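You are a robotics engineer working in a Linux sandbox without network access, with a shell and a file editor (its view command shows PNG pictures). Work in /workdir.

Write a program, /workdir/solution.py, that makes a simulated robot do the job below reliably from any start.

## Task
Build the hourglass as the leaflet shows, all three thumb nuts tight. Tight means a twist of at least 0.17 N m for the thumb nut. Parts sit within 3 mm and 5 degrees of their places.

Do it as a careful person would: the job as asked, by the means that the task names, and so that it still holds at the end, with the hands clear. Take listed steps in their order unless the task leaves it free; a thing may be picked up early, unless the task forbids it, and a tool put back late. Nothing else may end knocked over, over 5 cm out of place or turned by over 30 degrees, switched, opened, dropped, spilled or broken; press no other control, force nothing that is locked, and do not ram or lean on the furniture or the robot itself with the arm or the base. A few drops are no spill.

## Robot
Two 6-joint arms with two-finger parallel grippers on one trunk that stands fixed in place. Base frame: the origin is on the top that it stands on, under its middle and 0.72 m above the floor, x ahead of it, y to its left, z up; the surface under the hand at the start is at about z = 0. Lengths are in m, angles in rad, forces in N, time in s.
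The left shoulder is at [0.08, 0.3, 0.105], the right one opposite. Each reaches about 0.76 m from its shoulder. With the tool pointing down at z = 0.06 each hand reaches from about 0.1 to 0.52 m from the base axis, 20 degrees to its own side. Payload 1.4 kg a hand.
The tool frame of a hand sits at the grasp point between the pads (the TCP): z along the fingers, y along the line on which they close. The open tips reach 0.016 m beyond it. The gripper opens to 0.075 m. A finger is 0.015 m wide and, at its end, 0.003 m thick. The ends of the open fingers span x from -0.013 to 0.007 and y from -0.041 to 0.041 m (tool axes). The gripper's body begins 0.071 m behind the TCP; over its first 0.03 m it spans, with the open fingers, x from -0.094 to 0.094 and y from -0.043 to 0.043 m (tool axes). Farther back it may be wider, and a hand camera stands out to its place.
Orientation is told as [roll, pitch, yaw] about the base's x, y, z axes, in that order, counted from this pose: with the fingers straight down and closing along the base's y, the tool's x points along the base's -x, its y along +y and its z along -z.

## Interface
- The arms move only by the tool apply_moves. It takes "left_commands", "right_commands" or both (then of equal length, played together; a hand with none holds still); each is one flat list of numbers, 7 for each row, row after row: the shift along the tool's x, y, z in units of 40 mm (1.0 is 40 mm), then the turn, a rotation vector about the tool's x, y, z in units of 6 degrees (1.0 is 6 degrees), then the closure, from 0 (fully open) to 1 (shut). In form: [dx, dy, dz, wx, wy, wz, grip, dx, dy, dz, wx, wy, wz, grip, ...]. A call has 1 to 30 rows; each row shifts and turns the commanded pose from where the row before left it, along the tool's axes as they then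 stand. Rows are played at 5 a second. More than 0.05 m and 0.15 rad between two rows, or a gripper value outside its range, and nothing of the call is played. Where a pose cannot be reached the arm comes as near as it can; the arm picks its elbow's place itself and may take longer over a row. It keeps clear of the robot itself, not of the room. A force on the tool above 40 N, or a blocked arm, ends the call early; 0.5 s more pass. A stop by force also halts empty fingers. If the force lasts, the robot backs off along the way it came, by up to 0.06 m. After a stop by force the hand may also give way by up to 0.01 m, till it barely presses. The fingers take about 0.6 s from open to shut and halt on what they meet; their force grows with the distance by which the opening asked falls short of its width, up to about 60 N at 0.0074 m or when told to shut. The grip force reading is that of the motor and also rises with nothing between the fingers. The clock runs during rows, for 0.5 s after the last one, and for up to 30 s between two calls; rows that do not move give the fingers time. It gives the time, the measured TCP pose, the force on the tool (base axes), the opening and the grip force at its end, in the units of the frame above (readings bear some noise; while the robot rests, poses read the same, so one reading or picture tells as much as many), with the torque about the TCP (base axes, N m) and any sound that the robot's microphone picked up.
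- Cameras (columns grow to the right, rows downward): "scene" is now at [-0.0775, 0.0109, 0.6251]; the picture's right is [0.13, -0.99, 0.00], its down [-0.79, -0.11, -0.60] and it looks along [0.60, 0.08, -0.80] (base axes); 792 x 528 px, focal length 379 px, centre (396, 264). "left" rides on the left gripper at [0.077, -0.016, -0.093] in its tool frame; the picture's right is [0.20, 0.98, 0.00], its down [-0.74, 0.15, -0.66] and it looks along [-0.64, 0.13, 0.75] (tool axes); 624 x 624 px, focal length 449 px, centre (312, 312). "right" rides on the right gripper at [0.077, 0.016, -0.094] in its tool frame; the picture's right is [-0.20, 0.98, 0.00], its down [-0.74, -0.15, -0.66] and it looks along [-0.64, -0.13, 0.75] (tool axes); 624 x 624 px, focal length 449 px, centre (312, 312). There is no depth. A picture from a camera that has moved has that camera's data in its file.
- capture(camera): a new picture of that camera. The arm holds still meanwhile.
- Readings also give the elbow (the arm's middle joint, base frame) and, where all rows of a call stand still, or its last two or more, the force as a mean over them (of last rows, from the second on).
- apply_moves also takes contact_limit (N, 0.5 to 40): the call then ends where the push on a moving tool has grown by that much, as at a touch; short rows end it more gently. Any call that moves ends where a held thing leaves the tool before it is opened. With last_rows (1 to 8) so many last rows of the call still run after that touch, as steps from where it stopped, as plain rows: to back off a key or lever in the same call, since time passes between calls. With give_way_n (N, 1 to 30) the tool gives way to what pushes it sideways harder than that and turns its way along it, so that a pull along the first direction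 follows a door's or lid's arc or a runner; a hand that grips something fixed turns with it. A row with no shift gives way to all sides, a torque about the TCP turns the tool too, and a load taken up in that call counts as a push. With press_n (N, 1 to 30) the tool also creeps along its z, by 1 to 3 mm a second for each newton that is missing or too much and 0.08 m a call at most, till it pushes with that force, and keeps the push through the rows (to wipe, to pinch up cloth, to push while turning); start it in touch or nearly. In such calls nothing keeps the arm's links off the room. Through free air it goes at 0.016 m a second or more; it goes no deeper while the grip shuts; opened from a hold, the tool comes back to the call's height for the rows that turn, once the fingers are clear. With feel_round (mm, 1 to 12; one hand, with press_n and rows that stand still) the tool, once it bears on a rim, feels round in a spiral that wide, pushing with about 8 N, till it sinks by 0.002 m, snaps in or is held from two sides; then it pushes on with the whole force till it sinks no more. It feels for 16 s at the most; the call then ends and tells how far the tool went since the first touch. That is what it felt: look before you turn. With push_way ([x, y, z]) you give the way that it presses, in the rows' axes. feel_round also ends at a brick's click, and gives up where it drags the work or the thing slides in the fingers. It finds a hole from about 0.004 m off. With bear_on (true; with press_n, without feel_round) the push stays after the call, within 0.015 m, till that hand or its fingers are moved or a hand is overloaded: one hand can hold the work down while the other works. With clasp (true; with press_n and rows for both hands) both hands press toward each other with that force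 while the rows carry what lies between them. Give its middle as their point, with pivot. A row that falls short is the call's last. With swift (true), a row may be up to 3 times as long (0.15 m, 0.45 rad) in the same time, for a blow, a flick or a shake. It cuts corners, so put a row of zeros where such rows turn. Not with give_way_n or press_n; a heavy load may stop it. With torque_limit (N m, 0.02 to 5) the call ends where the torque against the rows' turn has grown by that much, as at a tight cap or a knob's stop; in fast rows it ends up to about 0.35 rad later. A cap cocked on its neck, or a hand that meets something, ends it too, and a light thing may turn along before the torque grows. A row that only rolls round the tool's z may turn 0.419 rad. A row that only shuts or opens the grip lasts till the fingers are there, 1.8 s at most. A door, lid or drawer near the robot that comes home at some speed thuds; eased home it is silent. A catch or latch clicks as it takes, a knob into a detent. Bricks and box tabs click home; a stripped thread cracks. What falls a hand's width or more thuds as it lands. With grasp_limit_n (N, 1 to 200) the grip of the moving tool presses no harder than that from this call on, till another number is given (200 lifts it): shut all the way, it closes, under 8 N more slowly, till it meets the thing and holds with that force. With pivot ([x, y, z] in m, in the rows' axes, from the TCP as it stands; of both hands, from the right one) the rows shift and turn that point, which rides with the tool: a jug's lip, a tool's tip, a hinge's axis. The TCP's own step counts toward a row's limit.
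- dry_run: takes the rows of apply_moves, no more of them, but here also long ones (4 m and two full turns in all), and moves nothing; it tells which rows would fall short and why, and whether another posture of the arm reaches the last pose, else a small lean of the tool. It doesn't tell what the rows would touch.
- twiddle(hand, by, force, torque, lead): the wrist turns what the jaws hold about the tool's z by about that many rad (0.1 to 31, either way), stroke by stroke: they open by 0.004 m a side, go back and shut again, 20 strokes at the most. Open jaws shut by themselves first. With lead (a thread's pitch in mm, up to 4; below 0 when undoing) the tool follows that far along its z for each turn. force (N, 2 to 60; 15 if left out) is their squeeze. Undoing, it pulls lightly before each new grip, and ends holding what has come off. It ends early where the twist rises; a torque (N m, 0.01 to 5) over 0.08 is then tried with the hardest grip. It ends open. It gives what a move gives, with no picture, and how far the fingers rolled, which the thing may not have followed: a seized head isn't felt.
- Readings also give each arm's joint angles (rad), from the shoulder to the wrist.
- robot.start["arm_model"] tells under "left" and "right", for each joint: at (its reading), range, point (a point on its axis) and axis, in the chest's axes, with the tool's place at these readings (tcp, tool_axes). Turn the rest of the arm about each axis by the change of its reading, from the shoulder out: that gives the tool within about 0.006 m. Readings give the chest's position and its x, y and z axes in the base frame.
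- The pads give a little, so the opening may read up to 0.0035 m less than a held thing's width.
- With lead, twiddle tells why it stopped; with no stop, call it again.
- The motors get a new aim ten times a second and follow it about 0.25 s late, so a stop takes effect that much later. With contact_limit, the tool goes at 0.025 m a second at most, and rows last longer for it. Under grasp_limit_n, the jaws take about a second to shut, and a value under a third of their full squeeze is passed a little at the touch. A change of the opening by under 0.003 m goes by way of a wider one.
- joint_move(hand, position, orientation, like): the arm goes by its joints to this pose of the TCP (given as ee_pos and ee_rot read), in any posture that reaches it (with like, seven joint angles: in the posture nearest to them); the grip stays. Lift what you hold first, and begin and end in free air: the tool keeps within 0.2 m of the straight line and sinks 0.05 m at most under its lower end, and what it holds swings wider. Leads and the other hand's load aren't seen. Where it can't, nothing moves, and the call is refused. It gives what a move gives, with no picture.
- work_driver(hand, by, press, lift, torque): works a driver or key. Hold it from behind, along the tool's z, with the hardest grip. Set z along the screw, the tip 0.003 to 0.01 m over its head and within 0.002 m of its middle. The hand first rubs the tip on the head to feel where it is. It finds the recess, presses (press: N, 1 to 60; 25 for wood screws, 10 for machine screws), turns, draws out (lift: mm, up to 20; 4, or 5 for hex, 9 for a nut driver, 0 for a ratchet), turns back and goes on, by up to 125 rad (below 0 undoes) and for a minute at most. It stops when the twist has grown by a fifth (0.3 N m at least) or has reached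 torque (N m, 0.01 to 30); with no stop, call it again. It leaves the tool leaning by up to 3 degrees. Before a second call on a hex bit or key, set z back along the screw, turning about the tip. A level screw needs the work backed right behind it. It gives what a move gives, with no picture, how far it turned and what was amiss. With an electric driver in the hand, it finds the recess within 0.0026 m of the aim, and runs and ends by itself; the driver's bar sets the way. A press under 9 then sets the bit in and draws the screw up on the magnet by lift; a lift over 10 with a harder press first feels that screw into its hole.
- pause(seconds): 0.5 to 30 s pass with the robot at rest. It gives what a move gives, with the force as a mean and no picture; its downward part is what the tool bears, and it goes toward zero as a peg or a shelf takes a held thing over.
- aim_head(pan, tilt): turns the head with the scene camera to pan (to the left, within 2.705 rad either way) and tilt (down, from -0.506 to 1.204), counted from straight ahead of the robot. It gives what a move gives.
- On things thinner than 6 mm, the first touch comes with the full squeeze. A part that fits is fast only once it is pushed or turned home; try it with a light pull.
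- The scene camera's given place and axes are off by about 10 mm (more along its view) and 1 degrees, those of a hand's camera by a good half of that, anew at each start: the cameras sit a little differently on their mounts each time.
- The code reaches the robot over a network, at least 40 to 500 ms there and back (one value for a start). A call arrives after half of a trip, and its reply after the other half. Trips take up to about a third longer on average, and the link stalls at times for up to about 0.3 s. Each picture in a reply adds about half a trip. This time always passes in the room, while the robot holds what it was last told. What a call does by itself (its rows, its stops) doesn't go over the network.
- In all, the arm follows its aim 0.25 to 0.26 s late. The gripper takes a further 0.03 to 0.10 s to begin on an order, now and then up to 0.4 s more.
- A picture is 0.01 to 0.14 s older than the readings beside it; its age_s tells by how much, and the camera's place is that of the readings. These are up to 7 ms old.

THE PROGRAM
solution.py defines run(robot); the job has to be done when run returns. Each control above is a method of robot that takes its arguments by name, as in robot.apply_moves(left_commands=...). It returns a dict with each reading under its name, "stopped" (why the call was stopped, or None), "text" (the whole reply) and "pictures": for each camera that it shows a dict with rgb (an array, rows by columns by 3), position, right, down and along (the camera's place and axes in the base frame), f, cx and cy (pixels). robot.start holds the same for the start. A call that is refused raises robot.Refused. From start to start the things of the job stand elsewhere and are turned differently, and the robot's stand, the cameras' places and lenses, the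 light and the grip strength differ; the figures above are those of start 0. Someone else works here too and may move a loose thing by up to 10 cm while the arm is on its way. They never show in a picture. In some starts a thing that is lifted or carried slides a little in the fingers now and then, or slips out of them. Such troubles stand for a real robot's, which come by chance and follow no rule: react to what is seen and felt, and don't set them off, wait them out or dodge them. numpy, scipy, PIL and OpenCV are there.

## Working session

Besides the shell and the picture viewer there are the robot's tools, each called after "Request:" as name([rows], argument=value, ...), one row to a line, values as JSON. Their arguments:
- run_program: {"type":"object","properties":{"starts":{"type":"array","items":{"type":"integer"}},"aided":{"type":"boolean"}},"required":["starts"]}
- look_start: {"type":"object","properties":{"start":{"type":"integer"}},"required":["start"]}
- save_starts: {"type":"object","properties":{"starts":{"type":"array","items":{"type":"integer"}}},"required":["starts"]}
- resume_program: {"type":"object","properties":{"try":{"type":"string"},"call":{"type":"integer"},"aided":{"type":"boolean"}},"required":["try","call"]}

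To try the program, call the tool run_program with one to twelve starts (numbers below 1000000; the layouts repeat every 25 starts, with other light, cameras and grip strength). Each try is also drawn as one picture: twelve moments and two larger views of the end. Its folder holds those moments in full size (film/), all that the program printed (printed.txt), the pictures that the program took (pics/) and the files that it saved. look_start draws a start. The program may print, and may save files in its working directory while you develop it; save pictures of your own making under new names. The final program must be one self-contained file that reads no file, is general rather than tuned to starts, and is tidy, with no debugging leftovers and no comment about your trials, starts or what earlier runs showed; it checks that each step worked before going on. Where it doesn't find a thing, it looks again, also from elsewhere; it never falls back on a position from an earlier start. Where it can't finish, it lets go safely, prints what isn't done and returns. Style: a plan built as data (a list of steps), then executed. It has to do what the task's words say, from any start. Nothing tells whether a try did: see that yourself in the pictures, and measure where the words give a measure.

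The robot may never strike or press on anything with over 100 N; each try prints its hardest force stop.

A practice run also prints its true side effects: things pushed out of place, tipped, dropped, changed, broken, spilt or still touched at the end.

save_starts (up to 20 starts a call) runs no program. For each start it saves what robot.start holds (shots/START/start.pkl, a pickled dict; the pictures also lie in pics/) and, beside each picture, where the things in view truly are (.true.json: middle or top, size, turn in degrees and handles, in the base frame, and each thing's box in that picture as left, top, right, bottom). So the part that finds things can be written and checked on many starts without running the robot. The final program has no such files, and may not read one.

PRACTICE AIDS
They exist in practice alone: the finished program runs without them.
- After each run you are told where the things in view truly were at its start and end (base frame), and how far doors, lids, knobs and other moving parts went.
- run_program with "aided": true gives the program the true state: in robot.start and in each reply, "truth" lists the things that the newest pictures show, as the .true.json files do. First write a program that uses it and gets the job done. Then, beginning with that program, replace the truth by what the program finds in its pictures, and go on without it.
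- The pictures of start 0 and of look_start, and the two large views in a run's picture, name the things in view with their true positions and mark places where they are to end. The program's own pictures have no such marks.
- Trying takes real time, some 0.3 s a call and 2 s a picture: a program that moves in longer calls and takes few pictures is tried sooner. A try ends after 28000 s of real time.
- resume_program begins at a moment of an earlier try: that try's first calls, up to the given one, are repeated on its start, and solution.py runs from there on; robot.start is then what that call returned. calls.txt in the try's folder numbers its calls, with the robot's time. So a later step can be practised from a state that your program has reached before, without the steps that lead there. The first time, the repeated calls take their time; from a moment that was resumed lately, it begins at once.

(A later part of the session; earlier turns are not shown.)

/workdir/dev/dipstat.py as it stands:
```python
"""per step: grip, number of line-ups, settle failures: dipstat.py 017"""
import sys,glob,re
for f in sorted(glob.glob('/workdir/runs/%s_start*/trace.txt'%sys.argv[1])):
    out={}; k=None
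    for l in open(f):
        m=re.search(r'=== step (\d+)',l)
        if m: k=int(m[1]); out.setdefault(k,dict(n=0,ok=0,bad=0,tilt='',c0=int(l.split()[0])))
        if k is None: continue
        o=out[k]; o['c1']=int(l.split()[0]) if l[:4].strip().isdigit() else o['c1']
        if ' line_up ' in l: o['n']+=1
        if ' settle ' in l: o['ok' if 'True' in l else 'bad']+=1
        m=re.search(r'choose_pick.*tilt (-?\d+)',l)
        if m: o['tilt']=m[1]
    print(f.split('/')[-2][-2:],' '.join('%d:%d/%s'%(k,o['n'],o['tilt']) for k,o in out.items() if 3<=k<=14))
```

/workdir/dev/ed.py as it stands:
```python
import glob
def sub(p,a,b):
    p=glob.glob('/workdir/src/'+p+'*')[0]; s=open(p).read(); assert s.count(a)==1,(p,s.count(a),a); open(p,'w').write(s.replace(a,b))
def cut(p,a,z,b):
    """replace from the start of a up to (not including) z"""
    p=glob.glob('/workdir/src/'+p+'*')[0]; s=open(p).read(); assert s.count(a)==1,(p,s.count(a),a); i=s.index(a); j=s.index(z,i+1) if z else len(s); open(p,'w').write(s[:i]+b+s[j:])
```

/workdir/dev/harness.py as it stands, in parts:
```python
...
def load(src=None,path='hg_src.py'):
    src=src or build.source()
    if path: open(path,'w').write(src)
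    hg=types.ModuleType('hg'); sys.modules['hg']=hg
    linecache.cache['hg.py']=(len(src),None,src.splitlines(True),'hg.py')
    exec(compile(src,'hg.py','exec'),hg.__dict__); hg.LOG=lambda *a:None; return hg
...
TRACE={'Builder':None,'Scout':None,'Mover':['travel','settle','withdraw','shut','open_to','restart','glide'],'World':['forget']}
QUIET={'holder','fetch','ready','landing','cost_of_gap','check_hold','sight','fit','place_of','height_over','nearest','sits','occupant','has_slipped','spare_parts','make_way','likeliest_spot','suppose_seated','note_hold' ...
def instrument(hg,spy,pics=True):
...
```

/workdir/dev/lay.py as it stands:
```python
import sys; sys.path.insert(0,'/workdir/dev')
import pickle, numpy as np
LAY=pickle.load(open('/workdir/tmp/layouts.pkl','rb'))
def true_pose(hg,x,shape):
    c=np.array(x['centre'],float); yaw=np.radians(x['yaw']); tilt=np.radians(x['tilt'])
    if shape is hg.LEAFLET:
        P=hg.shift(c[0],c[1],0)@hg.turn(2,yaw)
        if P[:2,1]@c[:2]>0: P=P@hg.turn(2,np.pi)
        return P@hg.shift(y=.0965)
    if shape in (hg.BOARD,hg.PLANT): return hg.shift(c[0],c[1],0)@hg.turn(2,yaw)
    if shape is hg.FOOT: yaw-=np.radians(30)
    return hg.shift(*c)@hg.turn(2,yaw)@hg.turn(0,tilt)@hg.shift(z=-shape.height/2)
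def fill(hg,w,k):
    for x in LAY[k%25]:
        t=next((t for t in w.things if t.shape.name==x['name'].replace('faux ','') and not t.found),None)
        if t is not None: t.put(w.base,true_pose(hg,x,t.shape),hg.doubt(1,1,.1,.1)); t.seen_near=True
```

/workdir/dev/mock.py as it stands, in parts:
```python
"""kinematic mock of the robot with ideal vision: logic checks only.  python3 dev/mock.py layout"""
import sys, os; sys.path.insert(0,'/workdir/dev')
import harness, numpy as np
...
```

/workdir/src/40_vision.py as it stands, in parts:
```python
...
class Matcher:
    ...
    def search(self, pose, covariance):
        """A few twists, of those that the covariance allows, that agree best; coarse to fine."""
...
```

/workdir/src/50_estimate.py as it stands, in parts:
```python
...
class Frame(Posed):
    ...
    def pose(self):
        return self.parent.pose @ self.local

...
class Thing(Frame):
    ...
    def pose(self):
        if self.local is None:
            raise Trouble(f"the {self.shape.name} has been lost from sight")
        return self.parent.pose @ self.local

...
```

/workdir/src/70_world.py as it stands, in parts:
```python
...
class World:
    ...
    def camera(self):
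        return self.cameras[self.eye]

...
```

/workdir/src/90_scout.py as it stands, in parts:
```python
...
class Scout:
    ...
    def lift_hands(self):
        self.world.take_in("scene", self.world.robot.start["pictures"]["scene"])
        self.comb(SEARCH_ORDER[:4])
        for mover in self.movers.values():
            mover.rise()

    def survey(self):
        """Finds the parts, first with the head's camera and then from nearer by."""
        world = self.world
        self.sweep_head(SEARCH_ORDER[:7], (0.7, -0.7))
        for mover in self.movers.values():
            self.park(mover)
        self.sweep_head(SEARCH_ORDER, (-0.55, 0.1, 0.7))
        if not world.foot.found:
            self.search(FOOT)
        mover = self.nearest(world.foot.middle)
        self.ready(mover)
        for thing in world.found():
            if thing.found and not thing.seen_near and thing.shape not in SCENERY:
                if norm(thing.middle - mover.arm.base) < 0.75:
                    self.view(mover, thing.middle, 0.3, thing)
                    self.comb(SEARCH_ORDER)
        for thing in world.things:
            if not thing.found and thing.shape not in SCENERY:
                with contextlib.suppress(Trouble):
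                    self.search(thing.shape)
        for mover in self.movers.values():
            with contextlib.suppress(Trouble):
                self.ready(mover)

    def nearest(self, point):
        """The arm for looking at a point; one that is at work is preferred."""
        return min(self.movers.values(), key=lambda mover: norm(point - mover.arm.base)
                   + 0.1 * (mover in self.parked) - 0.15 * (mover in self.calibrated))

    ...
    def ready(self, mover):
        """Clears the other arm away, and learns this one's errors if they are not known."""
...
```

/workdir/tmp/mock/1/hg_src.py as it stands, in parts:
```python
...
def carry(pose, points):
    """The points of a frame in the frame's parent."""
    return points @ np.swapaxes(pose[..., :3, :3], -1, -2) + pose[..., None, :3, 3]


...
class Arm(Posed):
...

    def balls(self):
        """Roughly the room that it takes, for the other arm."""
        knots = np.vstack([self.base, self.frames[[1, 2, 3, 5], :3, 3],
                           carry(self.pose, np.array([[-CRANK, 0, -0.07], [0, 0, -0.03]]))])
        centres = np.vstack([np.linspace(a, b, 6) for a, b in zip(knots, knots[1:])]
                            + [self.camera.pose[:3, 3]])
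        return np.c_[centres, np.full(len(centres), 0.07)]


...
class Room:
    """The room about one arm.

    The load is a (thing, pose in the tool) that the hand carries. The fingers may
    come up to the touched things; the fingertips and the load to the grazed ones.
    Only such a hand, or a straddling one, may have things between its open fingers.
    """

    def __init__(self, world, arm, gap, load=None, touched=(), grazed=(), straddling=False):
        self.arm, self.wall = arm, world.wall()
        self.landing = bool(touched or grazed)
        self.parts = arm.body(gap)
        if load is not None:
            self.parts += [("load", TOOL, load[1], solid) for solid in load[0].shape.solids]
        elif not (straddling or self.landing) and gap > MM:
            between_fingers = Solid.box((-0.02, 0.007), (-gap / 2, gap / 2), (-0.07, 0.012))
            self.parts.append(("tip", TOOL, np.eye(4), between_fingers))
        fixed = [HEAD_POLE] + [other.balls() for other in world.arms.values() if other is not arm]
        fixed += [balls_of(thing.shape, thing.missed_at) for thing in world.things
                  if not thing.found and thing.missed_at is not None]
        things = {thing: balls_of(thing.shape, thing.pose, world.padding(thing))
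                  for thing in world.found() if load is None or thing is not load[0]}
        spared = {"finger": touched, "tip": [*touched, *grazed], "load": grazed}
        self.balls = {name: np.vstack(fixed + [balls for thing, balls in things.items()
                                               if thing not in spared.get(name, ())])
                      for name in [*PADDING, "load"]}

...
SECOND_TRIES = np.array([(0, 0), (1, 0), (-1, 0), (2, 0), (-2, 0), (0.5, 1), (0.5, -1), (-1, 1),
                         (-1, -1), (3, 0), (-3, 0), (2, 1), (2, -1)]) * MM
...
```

```bash
cd /workdir; cat > tmp/e2.py <<'E'
import sys; sys.path.insert(0,'/workdir/dev')
from ed import *
sub('90','''        for mover in self.movers.values():
            with contextlib.suppress(Trouble):
                self.ready(mover)
''','')
sub('90','''        mover = self.nearest(world.foot.middle)
        self.ready(mover)
''','''        mover = self.nearest(world.foot.middle)
        with contextlib.suppress(Trouble):
            self.ready(next(other for other in self.movers.values() if other is not mover))
        self.ready(mover)
''')
cut('60','    def balls(self):',None,'''    def balls(self, parked=False):
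        """Roughly the room that it takes, or will take when it is parked, for the other arm."""
        if parked:
            return np.array([[*self.base[:2], z, 0.06] for z in np.arange(0.105, 0.4, 0.05)])
        knots = np.vstack([self.frames[[1, 2, 3, 5], :3, 3],
                           carry(self.pose, np.array([[-CRANK, 0, -0.07], [0, 0, -0.03]]))])
        centres = np.vstack([np.linspace(a, b, 6) for a, b in zip(knots, knots[1:])]
                            + [self.camera.pose[:3, 3]])
        return np.c_[centres, np.where(np.arange(len(centres)) < 2, 0.055, 0.07)]
''')
sub('80','''        fixed = [HEAD_POLE] + [other.balls() for other in world.arms.values() if other is not arm]
''','''        fixed = [HEAD_POLE] + [other.balls(parked=self.landing)
                               for other in world.arms.values() if other is not arm]
''')
sub('80','''    Only such a hand, or a straddling one, may have things between its open fingers.
''','''    Only such a hand, or a straddling one, may have things between its open fingers;
    the other arm is taken to be parked meanwhile.
''')
E
python3 tmp/e2.py; sed -n 108,160p dev/mock.py
```

```text
        return s.reply()
def spy_log(*a): hg.LOG(*a)
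M=Mock()
def pic(s,shot): s.size=np.array(shot['size']); s.focal=shot['f']; s.centre=np.array([shot['cx'],shot['cy']])-.5
hg.Picture.__init__=pic; hg.World.learn_table_tone=lambda s:None
def aligned(t,pose):
    P=inverse(M.eye)@t.pose; per={FOOT:120*DEG,TOP:120*DEG,BOARD:np.pi,LEAFLET:2*np.pi}.get(t.shape); a=heading((inverse(P)@pose)[:3,0])
    return P@turn(Z,a if per is None else per*round(a/per))
def fit(s,pose,cov):
    if len(s.outline(pose)[0])<8: return Sighting(pose)
    C=[inverse(M.hand.cam)] if s.shape is OPEN_FINGERS else [aligned(t,pose) for t in M.things if t.shape is s.shape]
    miss=Sighting(pose,s.outline(pose)[3],.1,0)
    if not C: return miss
    P=min(C,key=lambda P:norm((P-pose)[:3,3])); e=twist_to(P,pose)
    if e@np.linalg.solve(cov+np.diag(doubt(1,1,1,1)**2),e)>30: return miss
    pts,ac,b,shown=s.outline(P)
    if len(pts)<8: return Sighting(pose)
    R=s.sensitivity(P,pts,ac); w=np.minimum(1,s.shape.spacing*s.picture.focal/pts[:,2]/4)/.36; w*=min(1,130/w.sum()); I=R.T@(w[:,None]*R)
    return Sighting(P,shown,.85,.5,len(pts),I,.5*R.T@(np.sqrt(w)*rng.normal(size=len(w))))
hg.Matcher.fit=fit
def cand(s,shape,rests,table,tiles,size):
    out=[]
    for t in M.things:
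        if t.shape is shape and len(tiles) and norm(tiles-t.pose[:2,3]).min()<size and not any(m.held is t for m in M.arms.values()):
            r=min(rests,key=lambda r:norm(r.pose[:3,2]-t.pose[:3,2]))
            if norm(r.pose[:3,2]-t.pose[:3,2])<.4 and t.pose[2,3]<.04: out.append((inverse(M.eye)@t.pose,r))
    return out
hg.World.candidates=cand
hg.TRIES=4
harness.run(M,hg,pics=False,steps=eval(sys.argv[2]) if len(sys.argv)>2 else None)
```

```bash
cd /workdir; sed -i 's/.5\*R.T@(np.sqrt(w)\*rng.normal(size=len(w))))/.5*R.T@(np.sqrt(w)*rng.normal(size=len(w))),pts.mean(0))/' dev/mock.py; (timeout 200 python3 dev/mock.py 4 "[0,1,5,8]" & timeout 200 python3 dev/mock.py 11 "[0,1,5,8]"; wait); grep -A14 " watch" tmp/mock/11/trace.txt | cut -c1-160 | head -40; grep -c "MOCK touch" tmp/mock/{4,11}/trace.txt
```

```text
The hourglass is built.
step 8 calls 131 t 195 cpu 29 retries 0
The hourglass is built.
step 8 calls 123 t 186 cpu 32 retries 0
  98  141.4   watch left [0.431 0.177 0.184]
  98  141.4    vantage right [0.431 0.177 0.184] 0.22 function [foot,column]
 102  152.8    travel [ 1.012  0.184  1.6    0.322  0.196 -0.234] -> None calls 4 cpu 1.2
 102  152.8   line_up left column 3.665 [0. 0.]
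 102  152.8    eyes 
 103  153.2    look left cpu 0.0 foot(-0,-0,-0) colu(-1,0,-0)
 104  153.6    look right cpu 0.0 foot(-0,-0,-0) colu(-0,-0,-0)
 104  153.6    line 2.495 [-2.4  0.5 -0.3  0.   0.   0. ]
 105  155.5    settle P[426.3 181.9 236.7] [0.43  0.177 0.188] arr(6, 6) -> True calls 1 cpu 0.1
 105  155.5    eyes 
 106  155.9    look left cpu 0.0 foot(-0,-0,-0) colu(-0,-0,-0)
 107  156.3    look right cpu 0.0 foot(-0,-0,-0) colu(-0,-0,-0)
 107  156.3    line 0.314 [-0.1  0.1 -0.2  0.1 -0.1 -0.1]
 108  158.2   dip [0. 0.] 0.006 0.006008 [ 0.     0.011  0.    -0.001 -0.     0.   ]
 108  158.2   eyes 
tmp/mock/4/trace.txt:0
tmp/mock/11/trace.txt:0
```

```bash
cd /workdir; sed -i "s/'strokes','holds','wring'}/'strokes','holds','wring','eyes','vantage','resting_place','upper_ring'}/" dev/harness.py; cat > solution.py <<'E'
import sys, os
sys.path.insert(0, '/workdir/dev')
import harness
def run(robot):
    hg = harness.load(); hg.TRIES = 2
    harness.run(robot, hg, steps=[0,1,5,6,7,8,9,10])
E
```

```text
(no output)
```

Request:
run_program(starts=[78,79,85,86,92,94,95,77], aided=true)

```text
start 78: the program ran to its end; ended at 1081 s after 663 calls; force stops 0; side effects: none; picture: runs/023_start78/film.png
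truly, at the start (base frame, m): marble foot middle [0.396, 0.142, 0.092], turned -129.0 degrees; glass bulb middle [0.475, 0.387, 0.076], turned 29.0 degrees; cork ring middle [0.391, 0.322, 0.006], turned -102.0 degrees; marble top middle [0.18, -0.062, 0.006], turned -145.0 degrees; brass collar middle [0.279, 0.006, 0.013], turned -124.0 degrees; walnut column middle [0.59, 0.307, 0.067], turned -137.0 degrees; brass collar middle [0.161, 0.104, 0.013], turned -153.0 degrees; walnut column middle [0.546, 0.266, 0.067], turned -137.0 degrees; brass collar middle [0.357, -0.038, 0.013], turned -46.0 degrees; walnut column middle [0.502, 0.225, 0.067], turned -137.0 degrees; thumb nut middle [0.288, 0.215, 0.009], turned 49.0 degrees; thumb nut middle [0.239, 0.039, 0.009], turned 64.0 degrees; thumb nut middle [0.086, 0.031, 0.009], turned -148.0 degrees; parts board middle [0.573, 0.237, 0.012], turned -137.0 degrees; leaflet middle [0.573, -0.068, 0.133], turned -135.0 degrees; faux plant middle [0.704, 0.456, 0.105], turned -135.0 degrees
truly, at the end (base frame, m): marble foot middle [0.397, 0.142, 0.092], turned -129.0 degrees; glass bulb middle [0.475, 0.387, 0.076], turned 29.0 degrees; cork ring middle [0.568, 0.449, 0.006], turned -150.0 degrees; cork ring middle [0.391, 0.322, 0.006], turned -102.0 degrees; marble top middle [0.18, -0.062, 0.006], turned -145.0 degrees; brass collar middle [0.436, 0.11, 0.031], turned -104.0 degrees; walnut column middle [0.437, 0.11, 0.102], turned -167.0 degrees; brass collar middle [0.349, 0.124, 0.031], turned -92.0 degrees; walnut column middle [0.349, 0.124, 0.102], turned 151.0 degrees; brass collar middle [0.404, 0.192, 0.031], turned 34.0 degrees; walnut column middle [0.405, 0.192, 0.102], turned -166.0 degrees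; thumb nut middle [0.288, 0.215, 0.009], turned 49.0 degrees; thumb nut middle [0.239, 0.039, 0.009], turned 64.0 degrees; thumb nut middle [0.086, 0.031, 0.009], turned -148.0 degrees
The hourglass is built.
step 10 calls 663 t 1081 cpu 99 retries 1

start 79: the program ran to its end; ended at 912 s after 472 calls; force stops 0; side effects: none; picture: runs/023_start79/film.png
truly, at the start (base frame, m): marble foot middle [0.375, 0.424, 0.092], turned -167.0 degrees; glass bulb middle [0.511, 0.091, 0.055], turned 20.0 degrees; cork ring middle [0.204, 0.052, 0.006], turned -137.0 degrees; cork ring middle [0.269, 0.331, 0.006], turned 61.0 degrees; marble top middle [0.113, -0.165, 0.006], turned 140.0 degrees; brass collar middle [0.28, 0.099, 0.013], turned 73.0 degrees; walnut column middle [0.441, 0.265, 0.067], turned -137.0 degrees; brass collar middle [0.218, 0.123, 0.013], turned 70.0 degrees; walnut column middle [0.398, 0.224, 0.067], turned -137.0 degrees; brass collar middle [0.092, 0.09, 0.013], turned -105.0 degrees; walnut column middle [0.354, 0.183, 0.067], turned -137.0 degrees; thumb nut middle [0.133, 0.142, 0.009], turned 1.0 degrees; thumb nut middle [0.251, 0.257, 0.009], turned -81.0 degrees; thumb nut middle [0.359, 0.056, 0.009], turned -43.0 degrees; parts board middle [0.425, 0.195, 0.012], turned -137.0 degrees; leaflet middle [0.528, -0.062, 0.133], turned -136.0 degrees
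truly, at the end (base frame, m): marble foot middle [0.375, 0.424, 0.092], turned -167.0 degrees; glass bulb middle [0.511, 0.091, 0.055], turned 20.0 degrees; cork ring middle [0.204, 0.052, 0.006], turned -137.0 degrees; cork ring middle [0.269, 0.331, 0.006], turned 61.0 degrees; marble top middle [0.113, -0.165, 0.006], turned 140.0 degrees; brass collar middle [0.413, 0.459, 0.031], turned 17.0 degrees; walnut column middle [0.387, 0.374, 0.102], turned -116.0 degrees; brass collar middle [0.387, 0.375, 0.031], turned 117.0 degrees; walnut column middle [0.327, 0.439, 0.102], turned -129.0 degrees; brass collar middle [0.326, 0.439, 0.031], turned 110.0 degrees; walnut column middle [0.413, 0.459, 0.102], turned -118.0 degrees; thumb nut middle [0.133, 0.142, 0.009], turned 1.0 degrees; thumb nut middle [0.251, 0.257, 0.009], turned -81.0 degrees; thumb nut middle [0.359, 0.056, 0.009], turned -43.0 degrees; leaflet middle [0.528, -0.062, 0.133], turned -136.0 degrees
The hourglass is built.
step 10 calls 472 t 912 cpu 114 retries 1

start 85: the program ran to its end; ended at 556 s after 362 calls; force stops 0; side effects: none; picture: runs/023_start85/film.png
truly, at the start (base frame, m): marble foot middle [0.386, 0.1, 0.092], turned 152.0 degrees; glass bulb middle [0.61, 0.173, 0.076], turned -81.0 degrees; cork ring middle [0.234, 0.238, 0.006], turned -50.0 degrees; cork ring middle [0.476, 0.45, 0.006], turned 105.0 degrees; marble top middle [0.315, -0.219, 0.006], turned 131.0 degrees; brass collar middle [0.423, 0.292, 0.013], turned -21.0 degrees; walnut column middle [0.543, 0.298, 0.067], turned -133.0 degrees; brass collar middle [0.188, 0.203, 0.013], turned 175.0 degrees; walnut column middle [0.502, 0.254, 0.067], turned -133.0 degrees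; brass collar middle [0.206, -0.023, 0.013], turned -64.0 degrees; walnut column middle [0.462, 0.21, 0.067], turned -133.0 degrees; thumb nut middle [0.091, -0.027, 0.009], turned -112.0 degrees; thumb nut middle [0.36, -0.047, 0.009], turned -132.0 degrees; thumb nut middle [0.19, 0.07, 0.009], turned -113.0 degrees; parts board middle [0.532, 0.227, 0.012], turned -133.0 degrees; leaflet middle [0.629, -0.03, 0.133], turned -135.0 degrees
truly, at the end (base frame, m): marble foot middle [0.386, 0.1, 0.092], turned 152.0 degrees; glass bulb middle [0.61, 0.173, 0.076], turned -81.0 degrees; cork ring middle [0.234, 0.238, 0.006], turned -50.0 degrees; cork ring middle [0.476, 0.45, 0.006], turned 105.0 degrees; marble top middle [0.315, -0.219, 0.006], turned 131.0 degrees; brass collar middle [0.359, 0.143, 0.031], turned 38.0 degrees; walnut column middle [0.363, 0.055, 0.102], turned 165.0 degrees; brass collar middle [0.362, 0.055, 0.031], turned 163.0 degrees; walnut column middle [0.359, 0.143, 0.102], turned 160.0 degrees; brass collar middle [0.438, 0.102, 0.031], turned -11.0 degrees; walnut column middle [0.437, 0.101, 0.102], turned 144.0 degrees; thumb nut middle [0.091, -0.027, 0.009], turned -112.0 degrees; thumb nut middle [0.36, -0.047, 0.009], turned -132.0 degrees; thumb nut middle [0.19, 0.07, 0.009], turned -113.0 degrees
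The hourglass is built.
step 10 calls 362 t 556 cpu 77 retries 0

start 86: the program ran to its end; ended at 2061 s after 1261 calls; force stops 0; side effects: none; picture: runs/023_start86/film.png
truly, at the start (base frame, m): marble foot middle [0.449, 0.129, 0.092], turned 140.0 degrees; glass bulb middle [0.554, 0.388, 0.027], turned -69.0 degrees; cork ring middle [0.426, 0.325, 0.006], turned -139.0 degrees; cork ring middle [0.242, 0.13, 0.006], turned 61.0 degrees; marble top middle [0.344, -0.008, 0.006], turned -138.0 degrees; brass collar middle [0.505, 0.028, 0.013], turned -170.0 degrees; walnut column middle [0.589, 0.349, 0.067], turned -107.0 degrees; brass collar middle [0.235, 0.22, 0.013], turned 56.0 degrees; walnut column middle [0.572, 0.291, 0.067], turned -107.0 degrees; brass collar middle [0.139, 0.078, 0.013], turned -108.0 degrees; walnut column middle [0.554, 0.234, 0.067], turned -107.0 degrees; thumb nut middle [0.19, 0.058, 0.009], turned -49.0 degrees; thumb nut middle [0.367, 0.214, 0.009], turned 118.0 degrees; thumb nut middle [0.149, 0.006, 0.009], turned 79.0 degrees; parts board middle [0.61, 0.28, 0.012], turned -107.0 degrees; leaflet middle [0.64, -0.027, 0.133], turned -135.0 degrees
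truly, at the end (base frame, m): marble foot middle [0.45, 0.129, 0.092], turned 140.0 degrees; glass bulb middle [0.554, 0.388, 0.027], turned -69.0 degrees; cork ring middle [0.426, 0.325, 0.006], turned -139.0 degrees; cork ring middle [0.242, 0.13, 0.006], turned 61.0 degrees; marble top middle [0.344, -0.008, 0.006], turned -138.0 degrees; brass collar middle [0.5, 0.12, 0.031], turned 161.0 degrees; walnut column middle [0.588, 0.348, 0.067], turned -107.0 degrees; brass collar middle [0.433, 0.176, 0.031], turned 148.0 degrees; walnut column middle [0.506, 0.088, 0.025], turned 85.0 degrees; brass collar middle [0.417, 0.089, 0.031], turned 163.0 degrees; walnut column middle [0.432, 0.176, 0.102], turned -140.0 degrees; thumb nut middle [0.19, 0.058, 0.009], turned -49.0 degrees; thumb nut middle [0.367, 0.214, 0.009], turned 118.0 degrees; thumb nut middle [0.149, 0.006, 0.009], turned 79.0 degrees
Stopped: the walnut column has not stayed in its place. Not done: put a column on rod 2; put a column on rod 3.
step 9 calls 1261 t 2060 cpu 253 retries 1

start 92: the program ran to its end; ended at 862 s after 455 calls; force stops 0; side effects: none; picture: runs/023_start92/film.png
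truly, at the start (base frame, m): marble foot middle [0.392, 0.218, 0.092], turned 135.0 degrees; glass bulb middle [0.695, 0.166, 0.027], turned -119.0 degrees; cork ring middle [0.546, 0.461, 0.006], turned -144.0 degrees; cork ring middle [0.39, 0.389, 0.006], turned 89.0 degrees; marble top middle [0.372, 0.0, 0.006], turned -39.0 degrees; brass collar middle [0.248, 0.198, 0.013], turned 146.0 degrees; walnut column middle [0.582, 0.373, 0.067], turned -126.0 degrees; brass collar middle [0.114, -0.032, 0.013], turned -132.0 degrees; walnut column middle [0.546, 0.324, 0.067], turned -126.0 degrees; brass collar middle [0.207, -0.035, 0.013], turned -170.0 degrees; walnut column middle [0.511, 0.276, 0.067], turned -126.0 degrees; thumb nut middle [0.486, 0.081, 0.009], turned 20.0 degrees; thumb nut middle [0.288, -0.065, 0.009], turned 138.0 degrees; thumb nut middle [0.322, 0.13, 0.009], turned -55.0 degrees; leaflet middle [0.601, -0.053, 0.133], turned -132.0 degrees; top frame middle [-0.107, -0.246, 0.023], turned -135.0 degrees
truly, at the end (base frame, m): marble foot middle [0.392, 0.218, 0.092], turned 135.0 degrees; glass bulb middle [0.695, 0.166, 0.027], turned -119.0 degrees; cork ring middle [0.546, 0.461, 0.006], turned -144.0 degrees; cork ring middle [0.39, 0.389, 0.006], turned 89.0 degrees; marble top middle [0.372, 0.0, 0.006], turned -39.0 degrees; walnut column middle [0.441, 0.204, 0.102], turned -134.0 degrees; brass collar middle [0.356, 0.182, 0.031], turned -47.0 degrees; walnut column middle [0.356, 0.182, 0.102], turned -127.0 degrees; brass collar middle [0.379, 0.268, 0.031], turned -72.0 degrees; walnut column middle [0.379, 0.268, 0.102], turned -115.0 degrees; thumb nut middle [0.486, 0.081, 0.009], turned 20.0 degrees; thumb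 nut middle [0.288, -0.065, 0.009], turned 138.0 degrees; thumb nut middle [0.322, 0.13, 0.009], turned -55.0 degrees
The hourglass is built.
step 10 calls 455 t 862 cpu 165 retries 0

start 94: the program ran to its end; ended at 1073 s after 825 calls; force stops 0; side effects: none; picture: runs/023_start94/film.png
truly, at the start (base frame, m): marble foot middle [0.414, 0.147, 0.092], turned 92.0 degrees; glass bulb middle [0.507, 0.471, 0.076], turned 125.0 degrees; cork ring middle [0.242, 0.376, 0.006], turned -57.0 degrees; cork ring middle [0.366, 0.319, 0.006], turned 51.0 degrees; marble top middle [0.214, -0.103, 0.006], turned -135.0 degrees; brass collar middle [0.222, 0.215, 0.013], turned -104.0 degrees; walnut column middle [0.624, 0.405, 0.067], turned -153.0 degrees; brass collar middle [0.28, 0.306, 0.013], turned 122.0 degrees; walnut column middle [0.571, 0.377, 0.067], turned -153.0 degrees; brass collar middle [0.259, 0.084, 0.013], turned -44.0 degrees; walnut column middle [0.518, 0.35, 0.067], turned -153.0 degrees; thumb nut middle [0.259, 0.169, 0.009], turned 26.0 degrees; thumb nut middle [0.187, 0.072, 0.009], turned -157.0 degrees; thumb nut middle [0.175, 0.142, 0.009], turned 52.0 degrees; leaflet middle [0.554, -0.034, 0.133], turned -134.0 degrees
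truly, at the end (base frame, m): marble foot middle [0.414, 0.147, 0.092], turned 92.0 degrees; glass bulb middle [0.507, 0.471, 0.076], turned 125.0 degrees; cork ring middle [0.242, 0.376, 0.006], turned -57.0 degrees; cork ring middle [0.366, 0.319, 0.006], turned 51.0 degrees; marble top middle [0.214, -0.103, 0.006], turned -135.0 degrees; brass collar middle [0.44, 0.103, 0.031], turned -13.0 degrees; walnut column middle [0.624, 0.405, 0.067], turned -153.0 degrees; brass collar middle [0.363, 0.145, 0.031], turned 153.0 degrees; walnut column middle [0.571, 0.377, 0.067], turned -153.0 degrees; brass collar middle [0.438, 0.192, 0.031], turned -107.0 degrees; walnut column middle [0.367, 0.467, 0.059], turned -130.0 degrees; thumb nut middle [0.259, 0.169, 0.009], turned 26.0 degrees; thumb nut middle [0.187, 0.072, 0.009], turned -157.0 degrees; thumb nut middle [0.175, 0.142, 0.009], turned 52.0 degrees; leaflet middle [0.554, -0.034, 0.133], turned -134.0 degrees
Stopped: the walnut column doesn't go on. Not done: put a column on rod 1; put a column on rod 2; put a column on rod 3.
step 8 calls 825 t 1073 cpu 110 retries 1

start 95: the program ran to its end; ended at 500 s after 349 calls; force stops 0; side effects: none; picture: runs/023_start95/film.png
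truly, at the start (base frame, m): marble foot middle [0.356, 0.209, 0.092], turned -131.0 degrees; glass bulb middle [0.696, 0.285, 0.076], turned -144.0 degrees; cork ring middle [0.537, 0.17, 0.006], turned -132.0 degrees; cork ring middle [0.311, 0.327, 0.006], turned -109.0 degrees; marble top middle [0.286, -0.039, 0.006], turned -135.0 degrees; brass collar middle [0.21, 0.037, 0.013], turned 55.0 degrees; walnut column middle [0.594, 0.381, 0.067], turned -129.0 degrees; brass collar middle [0.441, 0.088, 0.013], turned -136.0 degrees; walnut column middle [0.556, 0.334, 0.067], turned -129.0 degrees; brass collar middle [0.194, 0.233, 0.013], turned -47.0 degrees; walnut column middle [0.519, 0.287, 0.067], turned -129.0 degrees; thumb nut middle [0.18, -0.122, 0.009], turned -153.0 degrees; thumb nut middle [0.341, 0.064, 0.009], turned 91.0 degrees; thumb nut middle [0.281, 0.139, 0.009], turned -145.0 degrees; parts board middle [0.587, 0.309, 0.012], turned -129.0 degrees; leaflet middle [0.561, -0.024, 0.133], turned -135.0 degrees
truly, at the end (base frame, m): marble foot middle [0.356, 0.209, 0.092], turned -131.0 degrees; glass bulb middle [0.696, 0.285, 0.076], turned -144.0 degrees; cork ring middle [0.537, 0.17, 0.006], turned -132.0 degrees; cork ring middle [0.311, 0.327, 0.006], turned -109.0 degrees; marble top middle [0.286, -0.039, 0.006], turned -135.0 degrees; brass collar middle [0.395, 0.176, 0.031], turned 51.0 degrees; walnut column middle [0.395, 0.175, 0.102], turned -137.0 degrees; brass collar middle [0.365, 0.259, 0.031], turned -125.0 degrees; walnut column middle [0.308, 0.192, 0.102], turned -177.0 degrees; brass collar middle [0.308, 0.192, 0.031], turned 44.0 degrees; walnut column middle [0.365, 0.259, 0.102], turned 165.0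 degrees; thumb nut middle [0.18, -0.122, 0.009], turned -153.0 degrees; thumb nut middle [0.341, 0.064, 0.009], turned 91.0 degrees; thumb nut middle [0.281, 0.139, 0.009], turned -145.0 degrees; leaflet middle [0.561, -0.024, 0.133], turned -135.0 degrees
The hourglass is built.
step 10 calls 349 t 500 cpu 71 retries 1

start 77: the program ran to its end; ended at 280 s after 138 calls; force stops 0; side effects: none; picture: runs/023_start77/film.png
truly, at the start (base frame, m): marble foot middle [0.47, 0.15, 0.092], turned -45.0 degrees; glass bulb middle [0.745, 0.26, 0.076], turned -124.0 degrees; cork ring middle [0.302, 0.406, 0.006], turned 11.0 degrees; cork ring middle [0.403, 0.381, 0.006], turned 156.0 degrees; marble top middle [0.133, 0.115, 0.006], turned -67.0 degrees; brass collar middle [0.365, 0.319, 0.013], turned -114.0 degrees; walnut column middle [0.627, 0.364, 0.067], turned -152.0 degrees; brass collar middle [0.378, -0.16, 0.013], turned 85.0 degrees; walnut column middle [0.575, 0.336, 0.067], turned -152.0 degrees; brass collar middle [0.291, 0.264, 0.013], turned 164.0 degrees; walnut column middle [0.522, 0.307, 0.067], turned -152.0 degrees; thumb nut middle [0.398, 0.042, 0.009], turned -43.0 degrees; thumb nut middle [0.298, 0.174, 0.009], turned -174.0 degrees; thumb nut middle [0.283, 0.095, 0.009], turned -123.0 degrees; parts board middle [0.594, 0.301, 0.012], turned -152.0 degrees; leaflet middle [0.601, -0.037, 0.133], turned -134.0 degrees
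truly, at the end (base frame, m): marble foot middle [0.47, 0.15, 0.092], turned -45.0 degrees; glass bulb middle [0.745, 0.26, 0.076], turned -124.0 degrees; cork ring middle [0.302, 0.406, 0.006], turned 11.0 degrees; cork ring middle [0.403, 0.381, 0.006], turned 156.0 degrees; marble top middle [0.133, 0.115, 0.006], turned -67.0 degrees; brass collar middle [0.506, 0.186, 0.031], turned -93.0 degrees; walnut column middle [0.627, 0.364, 0.067], turned -152.0 degrees; brass collar middle [0.378, -0.16, 0.013], turned 85.0 degrees; walnut column middle [0.575, 0.336, 0.067], turned -152.0 degrees; brass collar middle [0.217, 0.309, 0.01], turned -110.0 degrees; walnut column middle [0.522, 0.307, 0.067], turned -152.0 degrees; thumb nut middle [0.398, 0.042, 0.009], turned -43.0 degrees; thumb nut middle [0.298, 0.174, 0.009], turned -174.0 degrees; thumb nut middle [0.283, 0.095, 0.009], turned -123.0 degrees; leaflet middle [-0.135, -0.515, 0.133], turned -135.0 degrees
Stopped: the left arm was stopped: stopped in row 11 (left hand): the held thing left the tool; the commanded pose is now the measured one. Not done: put a coll
step 6 calls 138 t 279 cpu 36 retries 1
```

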